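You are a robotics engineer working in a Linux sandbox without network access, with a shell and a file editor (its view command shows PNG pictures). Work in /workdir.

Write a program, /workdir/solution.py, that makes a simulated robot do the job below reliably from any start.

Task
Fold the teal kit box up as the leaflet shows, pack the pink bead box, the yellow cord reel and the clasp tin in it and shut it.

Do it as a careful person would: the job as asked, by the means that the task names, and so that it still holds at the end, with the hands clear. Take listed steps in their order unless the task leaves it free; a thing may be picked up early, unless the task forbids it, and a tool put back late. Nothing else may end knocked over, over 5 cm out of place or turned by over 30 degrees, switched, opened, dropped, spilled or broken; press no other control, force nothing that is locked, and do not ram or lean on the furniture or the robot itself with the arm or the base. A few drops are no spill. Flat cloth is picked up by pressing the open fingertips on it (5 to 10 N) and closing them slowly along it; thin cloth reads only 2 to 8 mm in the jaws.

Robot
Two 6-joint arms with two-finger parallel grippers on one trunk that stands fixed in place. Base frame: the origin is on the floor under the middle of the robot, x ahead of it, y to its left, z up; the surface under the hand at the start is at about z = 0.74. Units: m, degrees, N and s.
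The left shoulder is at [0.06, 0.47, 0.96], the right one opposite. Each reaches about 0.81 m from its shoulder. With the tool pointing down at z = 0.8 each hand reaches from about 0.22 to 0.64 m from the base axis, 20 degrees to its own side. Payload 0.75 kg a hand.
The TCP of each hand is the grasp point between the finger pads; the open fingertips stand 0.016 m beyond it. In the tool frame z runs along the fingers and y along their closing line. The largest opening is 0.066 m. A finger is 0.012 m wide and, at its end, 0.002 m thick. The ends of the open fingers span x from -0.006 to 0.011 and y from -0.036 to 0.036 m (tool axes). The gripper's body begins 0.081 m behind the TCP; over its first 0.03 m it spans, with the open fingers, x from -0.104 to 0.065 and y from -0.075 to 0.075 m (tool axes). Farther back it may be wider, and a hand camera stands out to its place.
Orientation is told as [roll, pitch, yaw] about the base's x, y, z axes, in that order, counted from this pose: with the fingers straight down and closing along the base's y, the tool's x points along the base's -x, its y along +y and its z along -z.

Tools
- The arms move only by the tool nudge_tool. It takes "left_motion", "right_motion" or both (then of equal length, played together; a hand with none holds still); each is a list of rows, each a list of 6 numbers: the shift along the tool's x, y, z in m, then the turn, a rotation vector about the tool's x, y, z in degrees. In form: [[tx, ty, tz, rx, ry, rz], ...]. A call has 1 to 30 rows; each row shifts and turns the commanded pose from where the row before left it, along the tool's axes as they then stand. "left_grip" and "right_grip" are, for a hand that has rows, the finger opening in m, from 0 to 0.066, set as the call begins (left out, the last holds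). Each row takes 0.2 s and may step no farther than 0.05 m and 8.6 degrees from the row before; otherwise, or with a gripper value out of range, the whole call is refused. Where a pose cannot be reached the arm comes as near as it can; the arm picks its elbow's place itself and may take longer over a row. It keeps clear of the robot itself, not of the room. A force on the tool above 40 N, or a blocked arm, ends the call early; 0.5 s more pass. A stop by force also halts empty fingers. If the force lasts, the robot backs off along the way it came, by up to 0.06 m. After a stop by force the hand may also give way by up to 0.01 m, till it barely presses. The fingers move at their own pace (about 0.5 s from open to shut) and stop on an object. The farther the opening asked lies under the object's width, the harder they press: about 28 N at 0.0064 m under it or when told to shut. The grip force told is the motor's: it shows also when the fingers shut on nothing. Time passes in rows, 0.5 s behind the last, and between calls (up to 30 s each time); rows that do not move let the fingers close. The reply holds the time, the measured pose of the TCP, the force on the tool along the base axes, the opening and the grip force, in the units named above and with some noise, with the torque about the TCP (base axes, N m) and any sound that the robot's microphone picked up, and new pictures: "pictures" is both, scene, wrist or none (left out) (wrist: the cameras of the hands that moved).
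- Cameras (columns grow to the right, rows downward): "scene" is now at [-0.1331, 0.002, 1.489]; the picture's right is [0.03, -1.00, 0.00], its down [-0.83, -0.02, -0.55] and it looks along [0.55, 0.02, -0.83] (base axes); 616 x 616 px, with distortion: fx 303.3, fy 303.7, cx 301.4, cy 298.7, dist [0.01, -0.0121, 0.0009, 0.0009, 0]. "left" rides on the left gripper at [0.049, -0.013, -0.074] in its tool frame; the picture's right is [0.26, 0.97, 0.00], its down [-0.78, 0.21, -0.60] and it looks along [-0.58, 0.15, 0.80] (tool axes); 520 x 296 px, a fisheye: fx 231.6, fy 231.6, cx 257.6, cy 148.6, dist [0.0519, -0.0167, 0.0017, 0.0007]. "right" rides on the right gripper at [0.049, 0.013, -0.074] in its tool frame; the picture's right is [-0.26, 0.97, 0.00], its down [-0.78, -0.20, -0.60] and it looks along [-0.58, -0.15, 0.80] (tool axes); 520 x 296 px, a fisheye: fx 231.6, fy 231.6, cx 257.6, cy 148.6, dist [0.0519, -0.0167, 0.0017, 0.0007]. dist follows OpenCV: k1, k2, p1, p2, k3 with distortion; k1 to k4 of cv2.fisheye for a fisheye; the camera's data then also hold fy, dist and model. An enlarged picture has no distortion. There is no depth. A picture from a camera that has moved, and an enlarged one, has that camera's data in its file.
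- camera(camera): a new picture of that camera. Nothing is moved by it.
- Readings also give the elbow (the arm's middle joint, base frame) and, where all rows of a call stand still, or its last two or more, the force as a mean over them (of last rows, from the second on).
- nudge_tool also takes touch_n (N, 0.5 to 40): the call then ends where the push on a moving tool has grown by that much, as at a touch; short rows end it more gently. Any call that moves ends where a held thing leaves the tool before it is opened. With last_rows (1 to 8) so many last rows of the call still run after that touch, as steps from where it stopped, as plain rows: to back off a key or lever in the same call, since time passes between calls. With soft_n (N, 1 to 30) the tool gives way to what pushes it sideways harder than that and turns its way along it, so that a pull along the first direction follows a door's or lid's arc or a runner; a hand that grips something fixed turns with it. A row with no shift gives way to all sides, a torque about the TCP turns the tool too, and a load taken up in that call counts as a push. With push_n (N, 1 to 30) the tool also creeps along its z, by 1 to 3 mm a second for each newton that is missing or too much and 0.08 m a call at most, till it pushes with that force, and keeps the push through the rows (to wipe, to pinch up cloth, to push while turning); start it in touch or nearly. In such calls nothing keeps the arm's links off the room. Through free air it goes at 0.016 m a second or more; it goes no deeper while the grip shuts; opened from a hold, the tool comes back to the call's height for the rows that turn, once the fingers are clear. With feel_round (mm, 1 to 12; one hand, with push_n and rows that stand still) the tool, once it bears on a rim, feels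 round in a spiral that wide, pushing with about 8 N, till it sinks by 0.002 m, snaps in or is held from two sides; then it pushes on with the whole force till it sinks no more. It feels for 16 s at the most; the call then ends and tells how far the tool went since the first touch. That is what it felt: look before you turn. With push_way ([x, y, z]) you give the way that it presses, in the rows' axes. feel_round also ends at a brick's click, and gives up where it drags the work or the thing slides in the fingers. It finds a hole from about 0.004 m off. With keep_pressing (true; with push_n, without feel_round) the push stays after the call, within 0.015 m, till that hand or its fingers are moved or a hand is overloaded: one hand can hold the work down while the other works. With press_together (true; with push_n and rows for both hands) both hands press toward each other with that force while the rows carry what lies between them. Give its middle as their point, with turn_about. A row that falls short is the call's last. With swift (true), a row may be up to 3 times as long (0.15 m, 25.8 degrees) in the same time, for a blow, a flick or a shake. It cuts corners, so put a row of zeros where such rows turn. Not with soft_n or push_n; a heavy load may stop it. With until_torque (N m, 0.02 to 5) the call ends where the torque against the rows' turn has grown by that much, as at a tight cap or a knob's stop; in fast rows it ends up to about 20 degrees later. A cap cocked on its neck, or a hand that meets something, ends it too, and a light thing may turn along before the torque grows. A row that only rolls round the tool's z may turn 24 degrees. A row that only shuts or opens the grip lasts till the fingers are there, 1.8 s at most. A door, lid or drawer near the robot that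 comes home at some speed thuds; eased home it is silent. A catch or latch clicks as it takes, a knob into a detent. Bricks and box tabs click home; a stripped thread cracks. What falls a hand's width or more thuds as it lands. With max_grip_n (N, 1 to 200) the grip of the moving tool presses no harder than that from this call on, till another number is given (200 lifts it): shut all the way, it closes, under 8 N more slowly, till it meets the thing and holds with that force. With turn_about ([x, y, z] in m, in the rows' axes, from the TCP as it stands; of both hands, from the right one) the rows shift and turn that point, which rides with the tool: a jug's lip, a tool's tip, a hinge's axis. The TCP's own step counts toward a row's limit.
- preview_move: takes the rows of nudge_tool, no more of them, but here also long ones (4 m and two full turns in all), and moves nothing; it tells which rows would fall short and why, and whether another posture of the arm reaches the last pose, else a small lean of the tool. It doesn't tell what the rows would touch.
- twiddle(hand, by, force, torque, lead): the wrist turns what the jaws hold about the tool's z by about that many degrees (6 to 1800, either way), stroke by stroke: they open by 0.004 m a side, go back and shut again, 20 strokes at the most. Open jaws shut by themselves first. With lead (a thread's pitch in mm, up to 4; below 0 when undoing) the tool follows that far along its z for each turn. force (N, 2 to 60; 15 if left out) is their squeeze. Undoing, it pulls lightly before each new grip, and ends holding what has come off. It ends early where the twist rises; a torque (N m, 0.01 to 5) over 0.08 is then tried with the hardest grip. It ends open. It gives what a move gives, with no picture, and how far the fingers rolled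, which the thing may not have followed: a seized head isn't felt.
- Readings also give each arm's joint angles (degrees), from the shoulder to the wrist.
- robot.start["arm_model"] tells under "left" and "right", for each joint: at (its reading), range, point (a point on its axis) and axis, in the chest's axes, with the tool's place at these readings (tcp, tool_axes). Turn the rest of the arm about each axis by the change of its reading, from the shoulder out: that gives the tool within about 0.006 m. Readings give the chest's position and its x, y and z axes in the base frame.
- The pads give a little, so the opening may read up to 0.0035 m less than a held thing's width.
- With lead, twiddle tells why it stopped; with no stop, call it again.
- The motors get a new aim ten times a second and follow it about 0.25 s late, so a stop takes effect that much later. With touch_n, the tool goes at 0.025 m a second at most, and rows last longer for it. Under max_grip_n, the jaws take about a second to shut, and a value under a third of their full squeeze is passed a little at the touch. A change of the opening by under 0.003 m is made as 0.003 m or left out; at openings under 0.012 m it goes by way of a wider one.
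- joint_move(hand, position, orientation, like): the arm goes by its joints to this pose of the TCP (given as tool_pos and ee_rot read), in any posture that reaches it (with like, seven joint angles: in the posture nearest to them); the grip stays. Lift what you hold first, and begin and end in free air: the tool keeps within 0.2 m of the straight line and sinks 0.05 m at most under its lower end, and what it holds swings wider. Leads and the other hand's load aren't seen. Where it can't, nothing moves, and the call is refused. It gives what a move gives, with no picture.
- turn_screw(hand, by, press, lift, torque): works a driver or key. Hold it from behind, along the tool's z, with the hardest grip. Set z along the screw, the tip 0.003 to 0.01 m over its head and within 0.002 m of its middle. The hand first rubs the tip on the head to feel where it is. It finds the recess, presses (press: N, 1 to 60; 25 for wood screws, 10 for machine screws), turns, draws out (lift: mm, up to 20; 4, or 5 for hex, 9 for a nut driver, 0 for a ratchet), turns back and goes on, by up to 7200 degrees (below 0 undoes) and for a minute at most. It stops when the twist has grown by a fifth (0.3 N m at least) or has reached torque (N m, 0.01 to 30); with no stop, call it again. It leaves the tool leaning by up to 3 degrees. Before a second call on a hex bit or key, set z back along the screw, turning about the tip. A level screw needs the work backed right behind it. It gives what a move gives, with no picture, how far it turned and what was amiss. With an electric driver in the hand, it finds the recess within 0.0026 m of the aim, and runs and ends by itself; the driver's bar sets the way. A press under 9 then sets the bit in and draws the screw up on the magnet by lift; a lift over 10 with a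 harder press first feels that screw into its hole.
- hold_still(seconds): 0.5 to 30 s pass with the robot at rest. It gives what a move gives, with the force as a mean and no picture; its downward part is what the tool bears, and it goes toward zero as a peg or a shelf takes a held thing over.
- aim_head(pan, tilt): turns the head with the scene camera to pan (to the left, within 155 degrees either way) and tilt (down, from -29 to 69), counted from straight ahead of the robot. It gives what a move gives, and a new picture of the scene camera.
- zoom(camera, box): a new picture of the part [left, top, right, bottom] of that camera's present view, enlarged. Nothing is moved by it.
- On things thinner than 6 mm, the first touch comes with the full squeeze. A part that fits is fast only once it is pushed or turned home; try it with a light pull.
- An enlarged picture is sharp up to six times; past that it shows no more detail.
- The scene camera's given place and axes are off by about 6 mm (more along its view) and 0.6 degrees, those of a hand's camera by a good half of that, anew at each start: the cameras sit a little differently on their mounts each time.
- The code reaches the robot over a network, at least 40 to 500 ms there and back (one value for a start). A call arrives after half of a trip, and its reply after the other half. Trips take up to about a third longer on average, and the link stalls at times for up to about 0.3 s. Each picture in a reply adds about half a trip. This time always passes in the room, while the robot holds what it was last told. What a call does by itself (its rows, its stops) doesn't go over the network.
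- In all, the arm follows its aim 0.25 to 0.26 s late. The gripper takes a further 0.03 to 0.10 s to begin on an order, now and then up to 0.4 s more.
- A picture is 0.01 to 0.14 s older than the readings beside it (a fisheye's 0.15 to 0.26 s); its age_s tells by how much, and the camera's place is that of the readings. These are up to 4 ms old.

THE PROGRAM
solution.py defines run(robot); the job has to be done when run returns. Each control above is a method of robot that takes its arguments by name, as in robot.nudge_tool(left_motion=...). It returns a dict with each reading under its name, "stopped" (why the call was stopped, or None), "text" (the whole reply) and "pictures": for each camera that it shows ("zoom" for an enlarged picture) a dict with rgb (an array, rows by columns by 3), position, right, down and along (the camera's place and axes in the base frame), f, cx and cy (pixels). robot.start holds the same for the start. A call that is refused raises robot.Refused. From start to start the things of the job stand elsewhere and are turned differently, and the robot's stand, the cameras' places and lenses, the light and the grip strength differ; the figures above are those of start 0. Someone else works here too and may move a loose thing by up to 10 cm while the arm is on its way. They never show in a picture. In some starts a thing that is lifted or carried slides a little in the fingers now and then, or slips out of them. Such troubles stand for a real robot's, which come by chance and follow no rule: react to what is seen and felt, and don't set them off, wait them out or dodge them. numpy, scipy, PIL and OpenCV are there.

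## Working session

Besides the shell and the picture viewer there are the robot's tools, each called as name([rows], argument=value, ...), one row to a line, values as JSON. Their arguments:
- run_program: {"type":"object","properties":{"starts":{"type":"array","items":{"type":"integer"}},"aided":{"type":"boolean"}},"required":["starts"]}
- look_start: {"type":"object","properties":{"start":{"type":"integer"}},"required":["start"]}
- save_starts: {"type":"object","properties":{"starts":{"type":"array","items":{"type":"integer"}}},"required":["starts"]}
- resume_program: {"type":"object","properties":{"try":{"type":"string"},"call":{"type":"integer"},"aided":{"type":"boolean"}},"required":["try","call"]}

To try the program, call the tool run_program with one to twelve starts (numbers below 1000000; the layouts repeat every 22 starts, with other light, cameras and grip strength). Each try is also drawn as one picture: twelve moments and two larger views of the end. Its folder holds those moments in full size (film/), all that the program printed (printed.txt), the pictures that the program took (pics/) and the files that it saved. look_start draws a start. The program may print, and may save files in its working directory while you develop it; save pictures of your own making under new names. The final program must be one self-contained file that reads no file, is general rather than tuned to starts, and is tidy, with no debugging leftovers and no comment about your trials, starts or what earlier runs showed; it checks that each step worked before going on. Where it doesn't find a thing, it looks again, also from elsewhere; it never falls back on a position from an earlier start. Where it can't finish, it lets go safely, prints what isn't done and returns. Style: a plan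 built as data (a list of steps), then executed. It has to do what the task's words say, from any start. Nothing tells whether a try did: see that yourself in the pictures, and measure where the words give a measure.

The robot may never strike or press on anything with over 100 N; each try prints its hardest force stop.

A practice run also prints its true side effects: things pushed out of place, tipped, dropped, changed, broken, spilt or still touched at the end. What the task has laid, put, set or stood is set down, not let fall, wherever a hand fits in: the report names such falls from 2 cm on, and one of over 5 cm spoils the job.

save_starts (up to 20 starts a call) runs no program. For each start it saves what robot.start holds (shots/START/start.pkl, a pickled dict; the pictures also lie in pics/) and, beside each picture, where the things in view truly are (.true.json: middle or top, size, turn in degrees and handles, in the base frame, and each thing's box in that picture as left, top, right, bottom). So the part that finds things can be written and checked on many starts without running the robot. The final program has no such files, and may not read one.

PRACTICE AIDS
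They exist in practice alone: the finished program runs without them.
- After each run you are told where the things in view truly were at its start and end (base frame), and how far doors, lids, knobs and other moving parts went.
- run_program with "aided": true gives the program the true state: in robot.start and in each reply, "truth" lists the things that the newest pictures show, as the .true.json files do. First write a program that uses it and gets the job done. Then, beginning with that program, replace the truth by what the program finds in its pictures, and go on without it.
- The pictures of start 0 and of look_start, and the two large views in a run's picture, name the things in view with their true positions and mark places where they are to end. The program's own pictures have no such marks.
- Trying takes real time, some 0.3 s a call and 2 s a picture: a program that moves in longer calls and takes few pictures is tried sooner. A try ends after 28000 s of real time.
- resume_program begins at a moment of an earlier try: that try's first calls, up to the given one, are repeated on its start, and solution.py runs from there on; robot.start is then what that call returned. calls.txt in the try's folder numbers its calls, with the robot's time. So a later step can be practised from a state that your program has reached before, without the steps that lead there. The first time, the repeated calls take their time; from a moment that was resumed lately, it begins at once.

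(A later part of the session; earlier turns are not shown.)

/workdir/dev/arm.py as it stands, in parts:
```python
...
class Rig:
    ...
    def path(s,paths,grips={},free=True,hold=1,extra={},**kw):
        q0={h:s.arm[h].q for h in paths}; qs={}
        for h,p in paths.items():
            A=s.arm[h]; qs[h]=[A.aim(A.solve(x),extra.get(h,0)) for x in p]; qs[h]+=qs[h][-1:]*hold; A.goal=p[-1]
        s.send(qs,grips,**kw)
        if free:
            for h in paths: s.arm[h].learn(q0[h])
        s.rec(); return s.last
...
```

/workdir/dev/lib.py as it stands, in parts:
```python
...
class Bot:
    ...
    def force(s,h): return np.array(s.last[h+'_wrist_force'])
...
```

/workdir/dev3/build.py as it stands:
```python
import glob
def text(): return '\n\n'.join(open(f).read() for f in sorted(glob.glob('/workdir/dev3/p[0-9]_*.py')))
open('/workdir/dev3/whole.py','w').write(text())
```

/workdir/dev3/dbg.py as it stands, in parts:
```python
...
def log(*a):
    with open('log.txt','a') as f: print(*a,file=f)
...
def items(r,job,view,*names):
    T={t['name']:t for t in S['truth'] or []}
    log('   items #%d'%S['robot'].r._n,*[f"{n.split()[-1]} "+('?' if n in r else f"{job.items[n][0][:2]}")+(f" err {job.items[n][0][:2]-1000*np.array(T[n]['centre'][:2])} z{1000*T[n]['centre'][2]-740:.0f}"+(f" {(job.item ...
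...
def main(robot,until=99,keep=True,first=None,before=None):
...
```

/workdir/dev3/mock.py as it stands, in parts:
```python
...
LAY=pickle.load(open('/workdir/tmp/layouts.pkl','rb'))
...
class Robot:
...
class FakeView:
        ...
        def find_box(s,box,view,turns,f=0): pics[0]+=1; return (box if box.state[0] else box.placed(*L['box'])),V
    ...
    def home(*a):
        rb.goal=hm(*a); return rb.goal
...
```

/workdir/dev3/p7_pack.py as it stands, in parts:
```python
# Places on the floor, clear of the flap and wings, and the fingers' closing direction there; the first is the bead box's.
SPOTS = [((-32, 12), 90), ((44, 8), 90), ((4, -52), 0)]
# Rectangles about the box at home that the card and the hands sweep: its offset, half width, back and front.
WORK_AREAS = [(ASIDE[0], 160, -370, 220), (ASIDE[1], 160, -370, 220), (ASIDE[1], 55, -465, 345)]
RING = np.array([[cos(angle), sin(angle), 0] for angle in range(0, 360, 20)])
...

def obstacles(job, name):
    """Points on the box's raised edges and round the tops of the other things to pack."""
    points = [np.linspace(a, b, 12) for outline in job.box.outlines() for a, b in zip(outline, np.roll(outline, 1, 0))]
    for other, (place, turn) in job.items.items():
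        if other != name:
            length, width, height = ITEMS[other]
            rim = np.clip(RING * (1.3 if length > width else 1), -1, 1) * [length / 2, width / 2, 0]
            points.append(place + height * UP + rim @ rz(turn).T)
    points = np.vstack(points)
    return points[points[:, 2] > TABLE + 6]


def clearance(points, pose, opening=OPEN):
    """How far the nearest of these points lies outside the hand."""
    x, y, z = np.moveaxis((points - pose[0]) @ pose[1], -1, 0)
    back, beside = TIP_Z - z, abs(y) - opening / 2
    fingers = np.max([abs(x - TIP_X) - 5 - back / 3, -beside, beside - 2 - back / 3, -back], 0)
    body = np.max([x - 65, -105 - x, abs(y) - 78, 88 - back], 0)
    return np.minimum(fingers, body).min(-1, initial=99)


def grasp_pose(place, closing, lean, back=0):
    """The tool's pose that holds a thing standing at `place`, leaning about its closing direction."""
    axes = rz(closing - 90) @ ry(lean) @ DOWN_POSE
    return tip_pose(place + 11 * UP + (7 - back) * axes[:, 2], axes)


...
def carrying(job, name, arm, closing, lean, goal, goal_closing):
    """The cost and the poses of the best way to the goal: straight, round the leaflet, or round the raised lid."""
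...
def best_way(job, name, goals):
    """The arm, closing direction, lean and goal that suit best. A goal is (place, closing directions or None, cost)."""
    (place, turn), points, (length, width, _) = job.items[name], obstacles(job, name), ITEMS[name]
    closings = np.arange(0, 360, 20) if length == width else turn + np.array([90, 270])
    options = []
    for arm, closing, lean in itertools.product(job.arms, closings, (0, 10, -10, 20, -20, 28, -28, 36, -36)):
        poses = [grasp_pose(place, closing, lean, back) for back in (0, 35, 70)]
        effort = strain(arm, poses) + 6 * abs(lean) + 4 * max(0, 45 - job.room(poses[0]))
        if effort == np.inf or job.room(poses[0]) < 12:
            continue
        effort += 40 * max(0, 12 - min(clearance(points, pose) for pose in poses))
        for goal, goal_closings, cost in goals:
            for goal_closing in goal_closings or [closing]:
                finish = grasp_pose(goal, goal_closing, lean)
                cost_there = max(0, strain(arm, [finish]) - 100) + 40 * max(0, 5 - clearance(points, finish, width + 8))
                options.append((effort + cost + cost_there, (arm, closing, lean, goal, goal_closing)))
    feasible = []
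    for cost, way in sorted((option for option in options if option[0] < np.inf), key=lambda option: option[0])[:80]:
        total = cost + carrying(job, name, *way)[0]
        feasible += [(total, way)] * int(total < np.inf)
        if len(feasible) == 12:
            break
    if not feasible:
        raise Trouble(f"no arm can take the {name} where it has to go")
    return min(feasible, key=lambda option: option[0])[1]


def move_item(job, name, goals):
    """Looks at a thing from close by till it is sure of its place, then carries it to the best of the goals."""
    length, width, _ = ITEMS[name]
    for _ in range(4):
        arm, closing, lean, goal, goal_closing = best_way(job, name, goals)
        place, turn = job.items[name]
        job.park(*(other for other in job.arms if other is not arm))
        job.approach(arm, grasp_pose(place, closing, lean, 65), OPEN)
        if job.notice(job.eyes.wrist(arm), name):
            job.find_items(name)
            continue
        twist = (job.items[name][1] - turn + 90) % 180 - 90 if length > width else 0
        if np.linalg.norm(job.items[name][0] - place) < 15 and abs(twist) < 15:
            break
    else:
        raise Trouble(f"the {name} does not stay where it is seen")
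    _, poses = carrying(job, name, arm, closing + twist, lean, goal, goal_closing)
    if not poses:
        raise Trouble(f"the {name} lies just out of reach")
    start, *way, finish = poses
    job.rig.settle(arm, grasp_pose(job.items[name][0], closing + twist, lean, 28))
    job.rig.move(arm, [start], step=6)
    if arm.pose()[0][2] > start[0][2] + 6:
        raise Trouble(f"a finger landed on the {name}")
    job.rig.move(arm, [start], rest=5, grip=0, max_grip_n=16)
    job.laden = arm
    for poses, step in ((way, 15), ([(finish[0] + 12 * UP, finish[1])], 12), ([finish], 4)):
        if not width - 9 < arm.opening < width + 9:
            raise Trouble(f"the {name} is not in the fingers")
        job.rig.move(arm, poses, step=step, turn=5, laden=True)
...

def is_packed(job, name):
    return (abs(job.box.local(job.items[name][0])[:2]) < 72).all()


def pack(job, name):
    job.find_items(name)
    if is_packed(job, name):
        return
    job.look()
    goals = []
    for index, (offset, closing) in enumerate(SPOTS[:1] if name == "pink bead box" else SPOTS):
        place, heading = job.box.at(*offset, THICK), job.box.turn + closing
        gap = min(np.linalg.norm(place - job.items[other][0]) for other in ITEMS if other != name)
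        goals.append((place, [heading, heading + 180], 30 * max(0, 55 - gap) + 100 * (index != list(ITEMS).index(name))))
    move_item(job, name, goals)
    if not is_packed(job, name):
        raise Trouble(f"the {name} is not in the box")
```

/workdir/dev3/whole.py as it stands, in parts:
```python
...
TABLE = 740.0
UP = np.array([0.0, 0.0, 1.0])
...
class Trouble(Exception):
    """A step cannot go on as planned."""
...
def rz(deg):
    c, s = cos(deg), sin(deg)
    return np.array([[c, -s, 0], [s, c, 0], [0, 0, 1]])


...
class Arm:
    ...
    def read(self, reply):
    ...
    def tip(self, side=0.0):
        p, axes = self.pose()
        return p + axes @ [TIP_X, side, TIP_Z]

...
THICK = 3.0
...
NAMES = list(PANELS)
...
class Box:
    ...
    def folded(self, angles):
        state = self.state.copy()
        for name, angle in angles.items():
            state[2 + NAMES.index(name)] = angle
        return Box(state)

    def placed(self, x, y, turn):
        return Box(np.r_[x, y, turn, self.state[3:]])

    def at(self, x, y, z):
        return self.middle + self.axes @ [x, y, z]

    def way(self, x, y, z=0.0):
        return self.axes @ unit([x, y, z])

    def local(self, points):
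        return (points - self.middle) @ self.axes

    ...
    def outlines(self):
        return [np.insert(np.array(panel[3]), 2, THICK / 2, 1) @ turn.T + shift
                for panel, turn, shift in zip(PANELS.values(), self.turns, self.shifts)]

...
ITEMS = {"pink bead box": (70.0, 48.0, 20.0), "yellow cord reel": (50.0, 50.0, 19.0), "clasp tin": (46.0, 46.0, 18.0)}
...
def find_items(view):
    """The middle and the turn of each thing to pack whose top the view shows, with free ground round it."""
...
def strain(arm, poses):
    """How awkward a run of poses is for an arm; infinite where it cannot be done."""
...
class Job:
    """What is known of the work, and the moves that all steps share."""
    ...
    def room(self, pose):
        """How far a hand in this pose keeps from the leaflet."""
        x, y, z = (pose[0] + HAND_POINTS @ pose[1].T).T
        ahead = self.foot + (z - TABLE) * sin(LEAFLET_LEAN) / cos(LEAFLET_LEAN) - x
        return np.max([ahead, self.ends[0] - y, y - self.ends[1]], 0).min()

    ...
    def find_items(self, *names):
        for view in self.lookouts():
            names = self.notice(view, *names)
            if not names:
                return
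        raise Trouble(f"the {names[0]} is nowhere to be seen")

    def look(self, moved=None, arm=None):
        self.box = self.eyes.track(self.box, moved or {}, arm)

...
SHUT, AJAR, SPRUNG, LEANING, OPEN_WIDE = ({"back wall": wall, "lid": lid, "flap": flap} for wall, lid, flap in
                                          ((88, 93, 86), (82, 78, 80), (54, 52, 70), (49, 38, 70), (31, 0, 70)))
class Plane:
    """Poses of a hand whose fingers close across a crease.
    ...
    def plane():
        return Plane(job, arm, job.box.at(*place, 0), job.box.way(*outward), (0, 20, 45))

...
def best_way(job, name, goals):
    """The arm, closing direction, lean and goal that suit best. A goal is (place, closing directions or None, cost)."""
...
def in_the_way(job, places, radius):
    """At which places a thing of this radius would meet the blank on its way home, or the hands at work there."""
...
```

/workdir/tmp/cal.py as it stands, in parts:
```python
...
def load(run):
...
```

```bash
cd /workdir && python3 - <<'E'
import sys,re; sys.path.insert(0,'dev'); from sub import sub
s=open('dev3/p7_pack.py').read()
a=s.index('# Places on the floor'); b=s.index('# Rectangles')
s=s[:a]+'''# Places on the box's floor that are clear of the flap and the wings, the best first.
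BEAD_SPOTS = (-20, 15), (-38, 15), (30, 15), (-30, -46), (30, -46)
ROUND_SPOTS = (36, -46), (-40, -46), (48, 14), (0, -46), (-48, 14), (0, 14)
'''+s[b:]
a=s.index('def obstacles'); b=s.index('def clearance')
s=s[:a]+'''def rim(name, place, turn):
    """Points round the top of a thing."""
    length, width, height = ITEMS[name]
    outline = np.clip(RING * (1.3 if length > width else 1), -1, 1) * [length / 2, width / 2, 0]
    return place + height * UP + outline @ rz(turn).T


def other_rims(job, name):
    return np.vstack([rim(other, *job.items[other]) for other in ITEMS if other != name])


def obstacles(job, name):
    """Points on the box's raised edges and round the tops of the other things to pack."""
    edges = [np.linspace(a, b, 12) for outline in job.box.outlines() for a, b in zip(outline, np.roll(outline, 1, 0))]
    points = np.vstack(edges + [other_rims(job, name)])
    return points[points[:, 2] > TABLE + 6]


'''+s[b:]
a=s.index('def is_packed')
s=s[:a]+'''def is_packed(job, name):
    """Whether a thing lies on the box's floor, leaving room for the wings and the flap."""
    x, y, _ = job.box.local(rim(name, *job.items[name])).T
    return abs(x).max() < 82 and y.min() > -92 and y.max() < 52


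def pack(job, name):
    job.find_items(name)
    job.look()
    if is_packed(job, name):
        return
    length, width, _ = ITEMS[name]
    spots, closings = (BEAD_SPOTS, (90, 270)) if length > width else (ROUND_SPOTS, range(0, 360, 30))
    others, goals = other_rims(job, name), []
    for rank, spot in enumerate(spots):
        place = job.box.at(*spot, THICK)
        outline = rim(name, place, job.box.turn)
        if min(np.linalg.norm((others[:, None] - part)[..., :2], axis=2).min() - gap
               for part, gap in ((outline, 5), (place[None], width / 2 + 4))) > 0:
            goals.append((place, [job.box.turn + closing for closing in closings], 30 * rank**2))
    move_item(job, name, goals[:3])
    if not is_packed(job, name):
        raise Trouble(f"the {name} does not lie well in the box")
'''
open('dev3/p7_pack.py','w').write(s)
sub('p7','''    for _ in range(4):
        arm, closing''','''    for _ in range(5):
        arm, closing''')
sub('p7','''        if np.linalg.norm(job.items[name][0] - place) < 15 and abs(twist) < 15:
            break
    else:
        raise Trouble(f"the {name} does not stay where it is seen")
    _, poses = carrying(job, name, arm, closing + twist, lean, goal, goal_closing)
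    if not poses:
        raise Trouble(f"the {name} lies just out of reach")
''','''        _, poses = carrying(job, name, arm, closing + twist, lean, goal, goal_closing)
        if poses and np.linalg.norm(job.items[name][0] - place) < 15 and abs(twist) < 15:
            break
    else:
        raise Trouble(f"the {name} does not stay where it is seen")
''')
sub('p7','''    options = []
    for arm, closing, lean in''','''    options = []

    @functools.cache
    def cost_there(arm, lean, index, goal_closing):
        finish = grasp_pose(goals[index][0], goal_closing, lean)
        if job.room(finish) < 12:
            return np.inf
        return goals[index][2] + max(0, strain(arm, [finish]) - 100) + 40 * max(0, 5 - clearance(points, finish, width + 10))

    for arm, closing, lean in''')
sub('p7','''        for goal, goal_closings, cost in goals:
            for goal_closing in goal_closings or [closing]:
                finish = grasp_pose(goal, goal_closing, lean)
                cost_there = max(0, strain(arm, [finish]) - 100) + 40 * max(0, 5 - clearance(points, finish, width + 8))
                options.append((effort + cost + cost_there, (arm, closing, lean, goal, goal_closing)))
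''','''        for index, (goal, goal_closings, _) in enumerate(goals):
            for goal_closing in goal_closings or [closing]:
                twist = abs((goal_closing - closing + 180) % 360 - 180)
                options.append((effort + twist / 5 + cost_there(arm, lean, index, goal_closing),
                                (arm, closing, lean, goal, goal_closing)))
''')
E
python3 dev3/build.py; sed -n 60,82p dev3/mock.py | cut -c1-330; grep -n "def mv" -A2 dev3/mock.py | cut -c1-600
```

```text
        def __init__(s,rig):
            rb.aim_head=lambda **k:rb.start; super().__init__(rig)
        def table(s): pics[0]+=1; return V
        def wrist(s,arm): pics[0]+=1; return V
        def find_box(s,box,view,turns,f=0): pics[0]+=1; return (box if box.state[0] else box.placed(*L['box'])),V
        def calibrate(s,box,scene,shots): return box,np.ones(5)
        def track(s,box,moved,arm=None): pics[0]+=1+bool(arm); return box.folded({k:T.get(k,0) for k in moved})
    W.Eyes=Eyes; W.table_bounds=lambda v:V.B; W.shown=lambda *a:1; W.find_items=lambda v:dict(I)
    def wrap(name,after):
        f=ORIG.setdefault(name,getattr(W,name))
        def g(*a):
            r=f(*a); after(*a); return r
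        setattr(W,name,g)
    def st(job,plane,length,angle,*k):
        p=cur[2][0]; seq={'w':[0,13,34,70,88],'s':[0,8,24,37,68,80],'f':[0,11,31,57,72],'i':[0,6,17]}['i' if 'inner' in p else p.split()[-1][0]]; T[p]=min([v for v in seq if v>angle+1]+[99])
    wrap('stroke',st); wrap('press_side',lambda j,a,k:T.update({'far side':88})); wrap('fold_ear',lambda j,a,e:T.update({e:87})); wrap('brace',lambda *a:0); wrap('lift_front',lambda *a:0); wrap('lock_front',lambda j:T.update({'front wall':89.5,'inner wall':96})); wrap('lift_by_wing',lambda j:0)
    def pre(name,upd):
        f=ORIG.setdefault(name,getattr(W,name))
        def g(*a): T.update(upd); return f(*a)
        setattr(W,name,g)
    pre('brace',{'near side':92}); pre('lift_front',{'front wall':46,'inner wall':15}); pre('lift_by_wing',{'back wall':11})
    wrap('stand_lid_up',lambda j,p,w:T.update({'back wall':88,'lid':60} if 'shut' in cur[0] else {'back wall':33}))
    wrap('tuck_flap',lambda j,b:T.update({'lid':92}))
84:    def mv(job,name,goals):
85-        rb.held=ITEMS[name][1]-2; t=time.time(); bw=best_way(job,name,goals); pts=obstacles(job,name); cw=carrying(job,name,*bw)[1]; moves.append(f'{name.split()[-1]} {bw[0].name[0]} lean {bw[2]} gaps {clearance(pts,cw[0]):.0f}/{clearance(pts,cw[-1],ITEMS[name][1]+8):.0f} h{max(p[0][2] for p in cw)-cw[0][0][2]:.0f} {time.time()-t:.1f}s')
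86-        W.find_items=lambda v:dict(job.items); f0(job,name,goals); I[name]=job.items[name]=(bw[3],bw[4]-90); W.find_items=lambda v:dict(I); rb.held=None
```

```bash
cd /workdir && python3 - <<'E'
s=open('dev3/mock.py').read()
s=s.replace("def find_box(s,box,view,turns,f=0): pics[0]+=1; return (box if box.state[0] else box.placed(*L['box'])),V","def find_box(s,box,view,turns,f=[0]): pics[0]+=1; return (box.folded(SHUT if T.get('lid')==92 else OPEN_WIDE) if len(f)>1 else box if box.state[0] else box.placed(*L['box'])),V")
open('dev3/mock.py','w').write(s)
E
cat > tmp/packmc.py <<'E'
import sys,os; os.environ['OMP_NUM_THREADS']='1'; sys.path.insert(0,'/workdir/dev3')
import mock; from mock import *
import multiprocessing as mp
def one(a):
    n,seed=a; rng=np.random.default_rng(seed*100+n); L=LAY[n]; rb=Robot(n); rb.aim_head=lambda **k:rb.start; job=Job(rb)
    near,foot,ends=L['bounds']; mid=np.mean(ends); job.near,job.foot,job.ends=near,foot,(min(ends[0],mid-150),max(ends[1],min(mid+150,170)))
    job.box=job.box.placed(*L['box']); job.front_arm,job.back_arm=sorted(job.arms,key=lambda arm:arm.sign*job.box.way(0,1)[1])
    job.box=job.box.placed(*job.home(1)); I={}
    for k,(p,t) in L['items'].items():
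        for _ in range(300):
            q=p+np.r_[rng.uniform(-1,1,2)*(0 if seed==0 and _==0 else 60+_),0]; r=min(np.linalg.norm((q-a.shoulder)[:2]) for a in job.arms)
            if not in_the_way(job,q[None],.6*ITEMS[k][0])[0] and (r<max(600,min(np.linalg.norm((p-a.shoulder)[:2]) for a in job.arms)+20)) and q[0]>near+25 and (q[0]<foot-50 or abs(q[1])>270) and all(np.linalg.norm(q-v[0])>75 for v in I.values()): break
        I[k]=(q,t if seed==0 else rng.uniform(0,180))
    job.items=I; job.box=job.box.folded({**{k:90 for k in NAMES[1:]},**OPEN_WIDE}); job.box=job.box.placed(*(job.home()+rng.uniform(-1,1,3)*[10,10,3])+[0,6*-job.front_arm.sign,0])
    job.find_items=job.look=lambda *a:0; out=[]
    def mv(job,name,goals):
        t=time.time(); bw=best_way(job,name,goals); pts=obstacles(job,name); cw=carrying(job,name,*bw)[1]; job.items[name]=(bw[3]*[1,1,0]+TABLE*UP,bw[4]-90)
        out.append((name.split()[-1],'F' if bw[0] is job.front_arm else 'B',bw[2],tuple(job.box.local(bw[3])[:2].round().astype(int).tolist()),clearance(pts,cw[0]),clearance(pts,cw[-1],ITEMS[name][1]+10),time.time()-t))
    W.move_item=mv
    for name in ITEMS:
        try: pack(job,name)
        except Trouble as e: print(n,seed,e,I[name],job.box.state[:3],job.foot,job.ends)
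    return out
if __name__=='__main__':
    R=sum(mp.Pool(2).map(one,[(n,s) for n in range(22) for s in range(int(sys.argv[1]))]),[]); import collections
    G=collections.defaultdict(list)
    for r in R: G[r[0],r[1],r[3]].append((abs(r[2]),)+r[4:])
    for k,g in sorted(G.items()): g=np.array(g); print(k,len(g),'lean mean/max %.0f/%.0f  gaps min %.0f/%.0f med %.0f  t %.1f'%(g[:,0].mean(),g[:,0].max(),g[:,1].min(),g[:,2].min(),np.median(g[:,2]),g[:,3].max()))
E
time python3 tmp/packmc.py 6 2>&1 | tail -32 | cut -c1-200
```

```text
4 0 no arm can take the pink bead box where it has to go (array([597., 300., 740.]), 62.0) [402.  58.  -0.] 630.0 (np.float64(5.0), np.float64(274.0))
('box', 'B', (-38, 15)) 1 lean mean/max 10/10  gaps min 93/16 med 16  t 0.8
('box', 'B', (-20, 15)) 5 lean mean/max 28/28  gaps min 34/10 med 10  t 0.6
('box', 'F', (-20, 15)) 125 lean mean/max 0/10  gaps min 15/16 med 18  t 0.5
('reel', 'B', (36, -46)) 6 lean mean/max 10/10  gaps min 36/2 med 2  t 0.5
('reel', 'F', (36, -46)) 114 lean mean/max 11/36  gaps min 19/0 med 5  t 0.6
('reel', 'F', (48, 14)) 12 lean mean/max 0/0  gaps min 56/18 med 18  t 0.5
('tin', 'B', (-40, -46)) 114 lean mean/max 1/10  gaps min 18/-0 med 1  t 0.7
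('tin', 'B', (36, -46)) 12 lean mean/max 10/10  gaps min 60/4 med 4  t 0.6
('tin', 'F', (-40, -46)) 5 lean mean/max 10/10  gaps min 99/3 med 3  t 0.4
('tin', 'F', (48, 14)) 1 lean mean/max 10/10  gaps min 99/6 med 6  t 0.4
real	1m28.498s
user	2m50.179s
sys	0m0.324s
```

```bash
cd /workdir && python3 - <<'E'
import sys,re; sys.path.insert(0,'dev'); from sub import sub
sub('p7','''BEAD_SPOTS = (-20, 15), (-38, 15), (30, 15), (-30, -46), (30, -46)
ROUND_SPOTS = (36, -46), (-40, -46), (48, 14), (0, -46), (-48, 14), (0, 14)''','''BEAD_SPOTS = (-28, 14), (-38, 10), (30, 14), (-30, -46), (30, -46)
ROUND_SPOTS = (44, 10), (-32, -46), (34, -46), (0, -46), (-46, 10), (0, 10)''')
E
python3 dev3/build.py; python3 tmp/packmc.py 6 2>&1 | tail -32 | cut -c1-200; grep -A1 -E "items.*box|=== 14" runs/079_start4/log.txt | grep -E "items|way|bounds" | cut -c1-100; grep bounds runs/079_start4/log.txt; python3 -c "
import pickle;L=pickle.load(open('tmp/layouts.pkl','rb'));print(L[4])"
```

```text
4 0 no arm can take the pink bead box where it has to go (array([597., 300., 740.]), 62.0) [402.  58.  -0.] 630.0 (np.float64(5.0), np.float64(274.0))
('box', 'B', (-38, 10)) 3 lean mean/max 10/10  gaps min 93/17 med 17  t 0.9
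('box', 'B', (-28, 14)) 3 lean mean/max 20/20  gaps min 52/13 med 13  t 0.7
('box', 'F', (-28, 14)) 125 lean mean/max 0/10  gaps min 15/17 med 19  t 0.5
('reel', 'B', (-32, -46)) 4 lean mean/max 8/10  gaps min 36/6 med 6  t 0.6
('reel', 'B', (44, 10)) 2 lean mean/max 20/20  gaps min 36/5 med 10  t 0.6
('reel', 'F', (-32, -46)) 1 lean mean/max 36/36  gaps min 99/1 med 1  t 0.5
('reel', 'F', (44, 10)) 125 lean mean/max 2/28  gaps min 19/4 med 22  t 0.6
('tin', 'B', (-32, -46)) 125 lean mean/max 1/10  gaps min 23/5 med 5  t 0.8
('tin', 'B', (44, 10)) 1 lean mean/max 20/20  gaps min 35/5 med 5  t 0.6
('tin', 'F', (-32, -46)) 2 lean mean/max 0/0  gaps min 99/5 med 5  t 0.4
('tin', 'F', (44, 10)) 4 lean mean/max 0/0  gaps min 99/22 med 22  t 0.4
   items #73 box [536. 356.] err [-3.  5.] z10 2deg reel [400. 456.] err [-5.  3.] z10 tin [ 468. -3
   way right [100   0] [ 484. -440.] 100
   items #562 box [538. 356.] err [-1.  5.] z10 2deg reel [400. 456.] err [-5.  3.] z10 tin [ 484. -
   items #943 box [536. 356.] err [-3.  5.] z10 2deg
   items #949 box [536. 356.] err [-3.  5.] z10 2deg
   items #963 box [376.  92.] err [4. 4.] z13 -2deg
   fits [37.9 50.9 60.9 80.3] bounds 260.0 624.0 [-154.  272.]
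{'bounds': (np.float64(262.0), np.float64(630.0), array([ 36., 274.])), 'box': [np.float64(429.0), np.float64(93.0), -23.0], 'items': {'pink bead box': (array([539., 351., 740.]), 62.0), 'yellow cord reel': (array([405., 453., 740.]), 139.0), 'clasp tin': (array([ 463., -356.,  740.]), -74.0)}}
```

```bash
cd /workdir && python3 - <<'E'
import sys,re; sys.path.insert(0,'dev'); from sub import sub
sub('p7','''        return goals[index][2] + max(0, strain(arm, [finish]) - 100) + 40 * max(0, 5 - clearance(points, finish, width + 10))''','''        tight = max(0, 12 - clearance(points, finish, width + 10))
        return goals[index][2] + max(0, strain(arm, [finish]) - 100) + 2 * tight**2''')
sub('p7','(0, 10, -10, 20, -20, 28, -28, 36, -36)','(0, 10, -10, 20, -20, 28, -28, 36, -36, 42, -42)')
E
python3 dev3/build.py; python3 tmp/packmc.py 3 2>&1 | tail -32 | cut -c1-200; python3 dev3/mock.py 1 8 19 2>&1 | cut -c1-420; cat >> dev3/dbg.py <<'E'
_stroke=W.stroke
def stroke(job,plane,length,angle,*a):
    g=W.Plane.go; F=[]
    def go(s,*p,**k):
        try: g(s,*p,**k)
        finally: F.append((s.arm.force[2],s.arm.tip(s.flip*s.arm.opening/2)[2]-TABLE))
    W.Plane.go=go
    try: _stroke(job,plane,length,angle,*a)
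    finally: W.Plane.go=g; log('   stroke',plane.arm.name[0],'z%.1f'%(F[1][1] if len(F)>1 else 99),' '.join('%.0f'%f for f,_ in F))
W.stroke=stroke
E
python3 - <<'E'
s=open('/workdir/dev/s').read()
s=s.replace("    print(d.split","    Z={h:[float(l.split()[2][1:]) for l in L if l.startswith('   stroke '+h)] for h in 'lr'}; end+=' z'+'/'.join('%.1f'%sorted(z)[len(z)//2] for z in Z.values() if z)\n    print(d.split")
s=s.replace("else '<'+t[:70]+'>')","else '<'+t.replace('the force on the tool passed its limit','force').replace('stopped in ','')[:42]+'>')")
open('/workdir/dev/s','w').write(s)
E
cat > solution.py <<'E'
import sys; sys.path.insert(0,'/workdir/dev3')
import dbg
def run(robot):
    dbg.main(robot)
E
```

```text
4 0 no arm can take the pink bead box where it has to go (array([597., 300., 740.]), 62.0) [402.  58.  -0.] 630.0 (np.float64(5.0), np.float64(274.0))
('box', 'B', (-38, 10)) 1 lean mean/max 10/10  gaps min 99/17 med 17  t 0.7
('box', 'B', (-28, 14)) 2 lean mean/max 20/20  gaps min 52/13 med 13  t 0.8
('box', 'F', (-28, 14)) 62 lean mean/max 0/10  gaps min 27/17 med 19  t 0.5
('reel', 'B', (-32, -46)) 2 lean mean/max 0/0  gaps min 59/7 med 7  t 0.5
('reel', 'B', (44, 10)) 1 lean mean/max 20/20  gaps min 19/14 med 14  t 0.5
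('reel', 'F', (44, 10)) 63 lean mean/max 3/20  gaps min 19/12 med 22  t 0.7
('tin', 'B', (-32, -46)) 63 lean mean/max 0/10  gaps min 23/7 med 9  t 0.7
('tin', 'F', (-32, -46)) 1 lean mean/max 0/0  gaps min 99/5 med 5  t 0.4
('tin', 'F', (44, 10)) 2 lean mean/max 0/0  gaps min 99/22 med 22  t 0.4
1 calls 707 rows 2364 pics 165 body z=16(k wall up:1342) boxT=24(r wing up:1113) hands=27(k wall up:1338) hands shut=97(t the lid:1430) leaflet=11(cord reel:1638) leafletT=53(cord reel:1638) platform=191(r side up:1112) zT=44(r wing up:1113)
1    box l lean 0 gaps 99/99 h14 0.1s; tin r lean 0 gaps 99/99 h14 0.3s; box l lean -10 gaps 99/17 h184 0.8s; reel l lean -20 gaps 40/12 h94 0.5s; tin r lean 0 gaps 99/6 h73 0.4s
8 calls 690 rows 2276 pics 162 body z=16(k wall up:1342) boxT=24(r wing up:1113) hands=27(k wall up:1338) hands shut=97(t the lid:1430) leaflet=21(cord reel:1638) leafletT=72(cord reel:1638) platform=197(r side up:1112) zT=44(r wing up:1113)
8    box l lean 0 gaps 99/78 h14 0.1s; box l lean 0 gaps 78/20 h73 0.4s; reel l lean -20 gaps 72/14 h73 0.3s; tin r lean 0 gaps 47/10 h160 0.5s
19 calls 857 rows 2941 pics 182 body z=16(k wall up:1342) boxT=26(r wing up:1113) hands=27(k wall up:1338) hands shut=98(t the lid:1430) leaflet=0(r side up:1112) leafletT=22(work area:1613) platform=185(r side up:1112) zT=44(r wing up:1113)
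19    box l lean 0 gaps 42/83 h14 0.1s; reel l lean 0 gaps 72/54 h14 0.2s; tin r lean 0 gaps 99/99 h14 0.3s; box l lean 0 gaps 64/20 h73 0.4s; reel l lean 0 gaps 85/22 h73 0.3s; tin r lean 0 gaps 99/10 h184 0.6s
```

```bash
cd /workdir && sed -i 's/36, -36, 42, -42)/36, -36)/' dev3/p7_pack.py && python3 dev3/build.py
```

```text
(no output)
```

run_program(starts=[3,7,8,10,11,13,14,15,16,18,20,21], aided=true)

```text
start 3: the program ran to its end; ended at 1425 s after 1020 calls; force stops 4, the hardest at 46 N; side effects: none; picture: runs/083_start3/film.png
truly, at the start (base frame, m): teal kit box middle [0.427, 0.072, 0.741], turned 160.0 degrees; pink bead box middle [0.34, 0.351, 0.75], turned -2.0 degrees; teal kit box inside top [0.426, 0.07, 0.743], turned 160.0 degrees; yellow cord reel middle [0.49, 0.353, 0.75], turned -31.0 degrees; clasp tin middle [0.387, -0.326, 0.749], turned -109.0 degrees; teal kit box back wall middle [0.387, -0.035, 0.741], turned to -0.0 degrees (shut 90.0, open 0.0); teal kit box lid middle [0.349, -0.136, 0.741], turned to 0.0 degrees (shut 90.0, open 0.0); teal kit box right back ear middle [0.282, 0.006, 0.741], turned to 0.0 degrees (shut 90.0, open 0.0); teal kit box right lid wing middle [0.252, -0.103, 0.741], turned to 0.0 degrees (shut 90.0, open 0.0); teal kit box left lid wing middle [0.444, -0.175, 0.741], turned to 0.0 degrees (shut 90.0, open 0.0); teal kit box left back ear middle [0.493, -0.073, 0.741], turned to 0.0 degrees (shut 90.0, open 0.0); teal kit box inner wall middle [0.487, 0.233, 0.741], turned to -0.0 degrees (shut 90.0, open 0.0); teal kit box wall top middle [0.477, 0.206, 0.741], turned to -0.0 degrees (shut 90.0, open 0.0); teal kit box lid flap middle [0.313, -0.233, 0.741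], turned to 0.0 degrees (shut 90.0, open 0.0); teal kit box right front ear middle [0.36, 0.216, 0.741], turned to -0.0 degrees (shut 90.0, open 0.0); teal kit box front wall middle [0.466, 0.178, 0.741], turned to -0.0 degrees (shut 90.0, open 0.0)
truly, at the end (base frame, m): teal kit box middle [0.404, 0.059, 0.741], turned 179.0 degrees; teal kit box inside top [0.404, 0.057, 0.743], turned 179.0 degrees; yellow cord reel middle [0.45, 0.068, 0.753], turned -22.0 degrees; resin bangle middle [0.53, -0.73, 0.889], turned 0.0 degrees; teal kit box wall top middle [0.406, 0.143, 0.795], turned to 89.0 degrees (shut 90.0, open 0.0); teal kit box right front ear middle [0.348, 0.143, 0.768], turned to 89.6 degrees (shut 90.0, open 0.0); teal kit box front wall middle [0.406, 0.146, 0.768], turned to 89.5 degrees (shut 90.0, open 0.0); teal kit box inner wall middle [0.405, 0.139, 0.768], turned to 90.2 degrees (shut 90.0, open 0.0); teal kit box lid flap middle [0.405, 0.134, 0.766], turned to 85.2 degrees (shut 90.0, open 0.0)
truly, parts that move: teal kit box back wall turns from 90 (shut) to 0 (open) degrees: -0 at the start, -0.6 to 90.5 on the way, 87.7 at the end; teal kit box lid turns from 90 (shut) to 0 (open) degrees: 0 at the start, -1.7 to 94.6 on the way, 94.6 at the end; teal kit box right back ear turns from 90 (shut) to 0 (open) degrees: 0 at the start, -7.6 to 172 on the way, 89.5 at the end; teal kit box right lid wing turns from 90 (shut) to 0 (open) degrees: 0 at the start, 0 to 160.3 on the way, 89.2 at the end; teal kit box left lid wing turns from 90 (shut) to 0 (open) degrees: 0 at the start, 0 to 159.9 on the way, 89.4 at the end; teal kit box left back ear turns from 90 (shut) to 0 (open) degrees: 0 at the start, -28.1 to 164.5 on the way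, 89.5 at the end; teal kit box inner wall turns from 90 (shut) to 0 (open) degrees: -0 at the start, -0 to 112.4 on the way, 90.2 at the end; teal kit box wall top turns from 90 (shut) to 0 (open) degrees: -0 at the start, -0.2 to 97.7 on the way, 89 at the end

start 7: the program ran to its end; ended at 1291 s after 1001 calls; force stops 4, the hardest at 46 N; side effects: none; picture: runs/083_start7/film.png
truly, at the start (base frame, m): teal kit box middle [0.493, 0.036, 0.741], turned -179.0 degrees; pink bead box middle [0.445, 0.3, 0.75], turned 83.0 degrees; teal kit box inside top [0.493, 0.034, 0.743], turned -179.0 degrees; yellow cord reel middle [0.688, 0.299, 0.75], turned 67.0 degrees; clasp tin middle [0.388, -0.459, 0.749], turned -107.0 degrees; teal kit box right lid wing middle [0.396, -0.191, 0.741], turned to 0.0 degrees (shut 90.0, open 0.0); teal kit box right back ear middle [0.383, -0.079, 0.741], turned to 0.0 degrees (shut 90.0, open 0.0); teal kit box lid middle [0.498, -0.186, 0.741], turned to 0.0 degrees (shut 90.0, open 0.0); teal kit box back wall middle [0.496, -0.078, 0.741], turned to -0.0 degrees (shut 90.0, open 0.0); teal kit box right front ear middle [0.377, 0.146, 0.741], turned to -0.0 degrees (shut 90.0, open 0.0); teal kit box inner wall middle [0.489, 0.208, 0.741], turned to -0.0 degrees (shut 90.0, open 0.0); teal kit box wall top middle [0.489, 0.179, 0.741], turned to -0.0 degrees (shut 90.0, open 0.0); teal kit box lid flap middle [0.501, -0.289, 0.741], turned to 0.0 degrees (shut 90.0, open 0.0); teal kit box front wall middle [0.49, 0.149, 0.741], turned to -0.0 degrees (shut 90.0, open 0.0); teal kit box right side middle [0.38, 0.033, 0.741], turned to -0.0 degrees (shut 90.0, open 0.0); teal kit box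 left lid wing middle [0.601, -0.187, 0.741], turned to 0.0 degrees (shut 90.0, open 0.0)
truly, at the end (base frame, m): teal kit box middle [0.407, 0.056, 0.741], turned 178.0 degrees; pink bead box middle [0.518, 0.39, 0.75], turned 83.0 degrees; teal kit box inside top [0.407, 0.054, 0.743], turned 178.0 degrees; yellow cord reel middle [0.688, 0.299, 0.75], turned 67.0 degrees; clasp tin middle [0.388, -0.459, 0.749], turned -107.0 degrees; teal kit box lid flap middle [0.399, -0.225, 0.842], turned to 69.6 degrees (shut 90.0, open 0.0); resin bangle middle [0.58, -0.73, 0.889], turned 0.0 degrees; teal kit box right lid wing middle [0.318, -0.147, 0.802], turned to 88.5 degrees (shut 90.0, open 0.0); teal kit box wall top middle [0.409, 0.139, 0.796], turned to 73.4 degrees (shut 90.0, open 0.0); teal kit box lid middle [0.401, -0.156, 0.782], turned to 24.7 degrees (shut 90.0, open 0.0); teal kit box right front ear middle [0.351, 0.14, 0.769], turned to 89.9 degrees (shut 90.0, open 0.0); teal kit box front wall middle [0.409, 0.142, 0.768], turned to 89.7 degrees (shut 90.0, open 0.0); teal kit box inner wall middle [0.409, 0.135, 0.77], turned to 105.5 degrees (shut 90.0, open 0.0); teal kit box left lid wing middle [0.484, -0.152, 0.802], turned to 86.8 degrees (shut 90.0, open 0.0); teal kit box left front ear middle [0.467, 0.137, 0.769], turned to 89.6 degrees (shut 90.0, open 0.0)
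truly, parts that move: teal kit box right lid wing turns from 90 (shut) to 0 (open) degrees: 0 at the start, 0 to 159.3 on the way, 88.5 at the end; teal kit box right back ear turns from 90 (shut) to 0 (open) degrees: 0 at the start, -12.4 to 165 on the way, 84.1 at the end; teal kit box lid turns from 90 (shut) to 0 (open) degrees: 0 at the start, -0.2 to 88 on the way, 24.7 at the end; teal kit box back wall turns from 90 (shut) to 0 (open) degrees: -0 at the start, -0.6 to 3.8 on the way, 2.9 at the end; teal kit box right front ear turns from 90 (shut) to 0 (open) degrees: -0 at the start, -12.2 to 166.4 on the way, 89.9 at the end; teal kit box inner wall turns from 90 (shut) to 0 (open) degrees: -0 at the start, -0 to 112.6 on the way, 105.5 at the end; teal kit box wall top turns from 90 (shut) to 0 (open) degrees: -0 at the start, -0.6 to 97.2 on the way, 73.4 at the end; teal kit box lid flap turns from 90 (shut) to 0 (open) degrees: 0 at the start, 0 to 135.5 on the way, 69.6 at the end

start 8: the program ran to its end; ended at 1503 s after 860 calls; force stops 4, the hardest at 43 N; side effects: none; picture: runs/083_start8/film.png
truly, at the start (base frame, m): teal kit box middle [0.446, 0.062, 0.741], turned 180.0 degrees; pink bead box middle [0.488, 0.357, 0.75], turned -105.0 degrees; teal kit box inside top [0.446, 0.06, 0.743], turned 180.0 degrees; yellow cord reel middle [0.666, 0.228, 0.75], turned 134.0 degrees; clasp tin middle [0.611, -0.292, 0.749], turned 34.0 degrees; teal kit box right lid wing middle [0.344, -0.163, 0.741], turned to 0.0 degrees (shut 90.0, open 0.0); teal kit box right back ear middle [0.333, -0.051, 0.741], turned to 0.0 degrees (shut 90.0, open 0.0); teal kit box lid middle [0.446, -0.16, 0.741], turned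 to 0.0 degrees (shut 90.0, open 0.0); teal kit box back wall middle [0.446, -0.052, 0.741], turned to -0.0 degrees (shut 90.0, open 0.0); teal kit box right front ear middle [0.333, 0.174, 0.741], turned to -0.0 degrees (shut 90.0, open 0.0); teal kit box wall top middle [0.446, 0.205, 0.741], turned to -0.0 degrees (shut 90.0, open 0.0); teal kit box inner wall middle [0.446, 0.234, 0.741], turned to -0.0 degrees (shut 90.0, open 0.0); teal kit box front wall middle [0.446, 0.175, 0.741], turned to -0.0 degrees (shut 90.0, open 0.0); teal kit box lid flap middle [0.446, -0.263, 0.741], turned to 0.0 degrees (shut 90.0, open 0.0); teal kit box right side middle [0.333, 0.062, 0.741], turned to -0.0 degrees (shut 90.0, open 0.0); teal kit box left lid wing middle [0.549, -0.163, 0.741], turned to 0.0 degrees (shut 90.0, open 0.0)
truly, at the end (base frame, m): teal kit box middle [0.407, 0.057, 0.741], turned 177.0 degrees; teal kit box inside top [0.407, 0.056, 0.743], turned 177.0 degrees; yellow cord reel middle [0.448, 0.064, 0.753], turned 141.0 degrees; teal kit box wall top middle [0.412, 0.141, 0.795], turned to 89.3 degrees (shut 90.0, open 0.0); teal kit box right front ear middle [0.355, 0.144, 0.768], turned to 89.6 degrees (shut 90.0, open 0.0); teal kit box front wall middle [0.412, 0.144, 0.768], turned to 89.5 degrees (shut 90.0, open 0.0); resin bangle middle [0.58, -0.78, 0.889], turned 0.0 degrees; teal kit box inner wall middle [0.412, 0.137, 0.768], turned to 89.9 degrees (shut 90.0, open 0.0); teal kit box lid flap middle [0.411, 0.132, 0.766], turned to 85.2 degrees (shut 90.0, open 0.0)
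truly, parts that move: teal kit box right lid wing turns from 90 (shut) to 0 (open) degrees: 0 at the start, 0 to 160.4 on the way, 88.1 at the end; teal kit box right back ear turns from 90 (shut) to 0 (open) degrees: 0 at the start, -12.9 to 166.7 on the way, 89.5 at the end; teal kit box lid turns from 90 (shut) to 0 (open) degrees: 0 at the start, -1.4 to 94.6 on the way, 94.6 at the end; teal kit box back wall turns from 90 (shut) to 0 (open) degrees: -0 at the start, -0.7 to 90.5 on the way, 87.7 at the end; teal kit box right front ear turns from 90 (shut) to 0 (open) degrees: -0 at the start, -12.8 to 165.3 on the way, 89.6 at the end; teal kit box wall top turns from 90 (shut) to 0 (open) degrees: -0 at the start, -0 to 97.8 on the way, 89.3 at the end; teal kit box inner wall turns from 90 (shut) to 0 (open) degrees: -0 at the start, -0 to 111.9 on the way, 89.9 at the end; teal kit box front wall turns from 90 (shut) to 0 (open) degrees: -0 at the start, -0.3 to 90.9 on the way, 89.5 at the end

start 10: the program ran to its end; ended at 1397 s after 986 calls; force stops 3, the hardest at 49 N; side effects: none; picture: runs/083_start10/film.png
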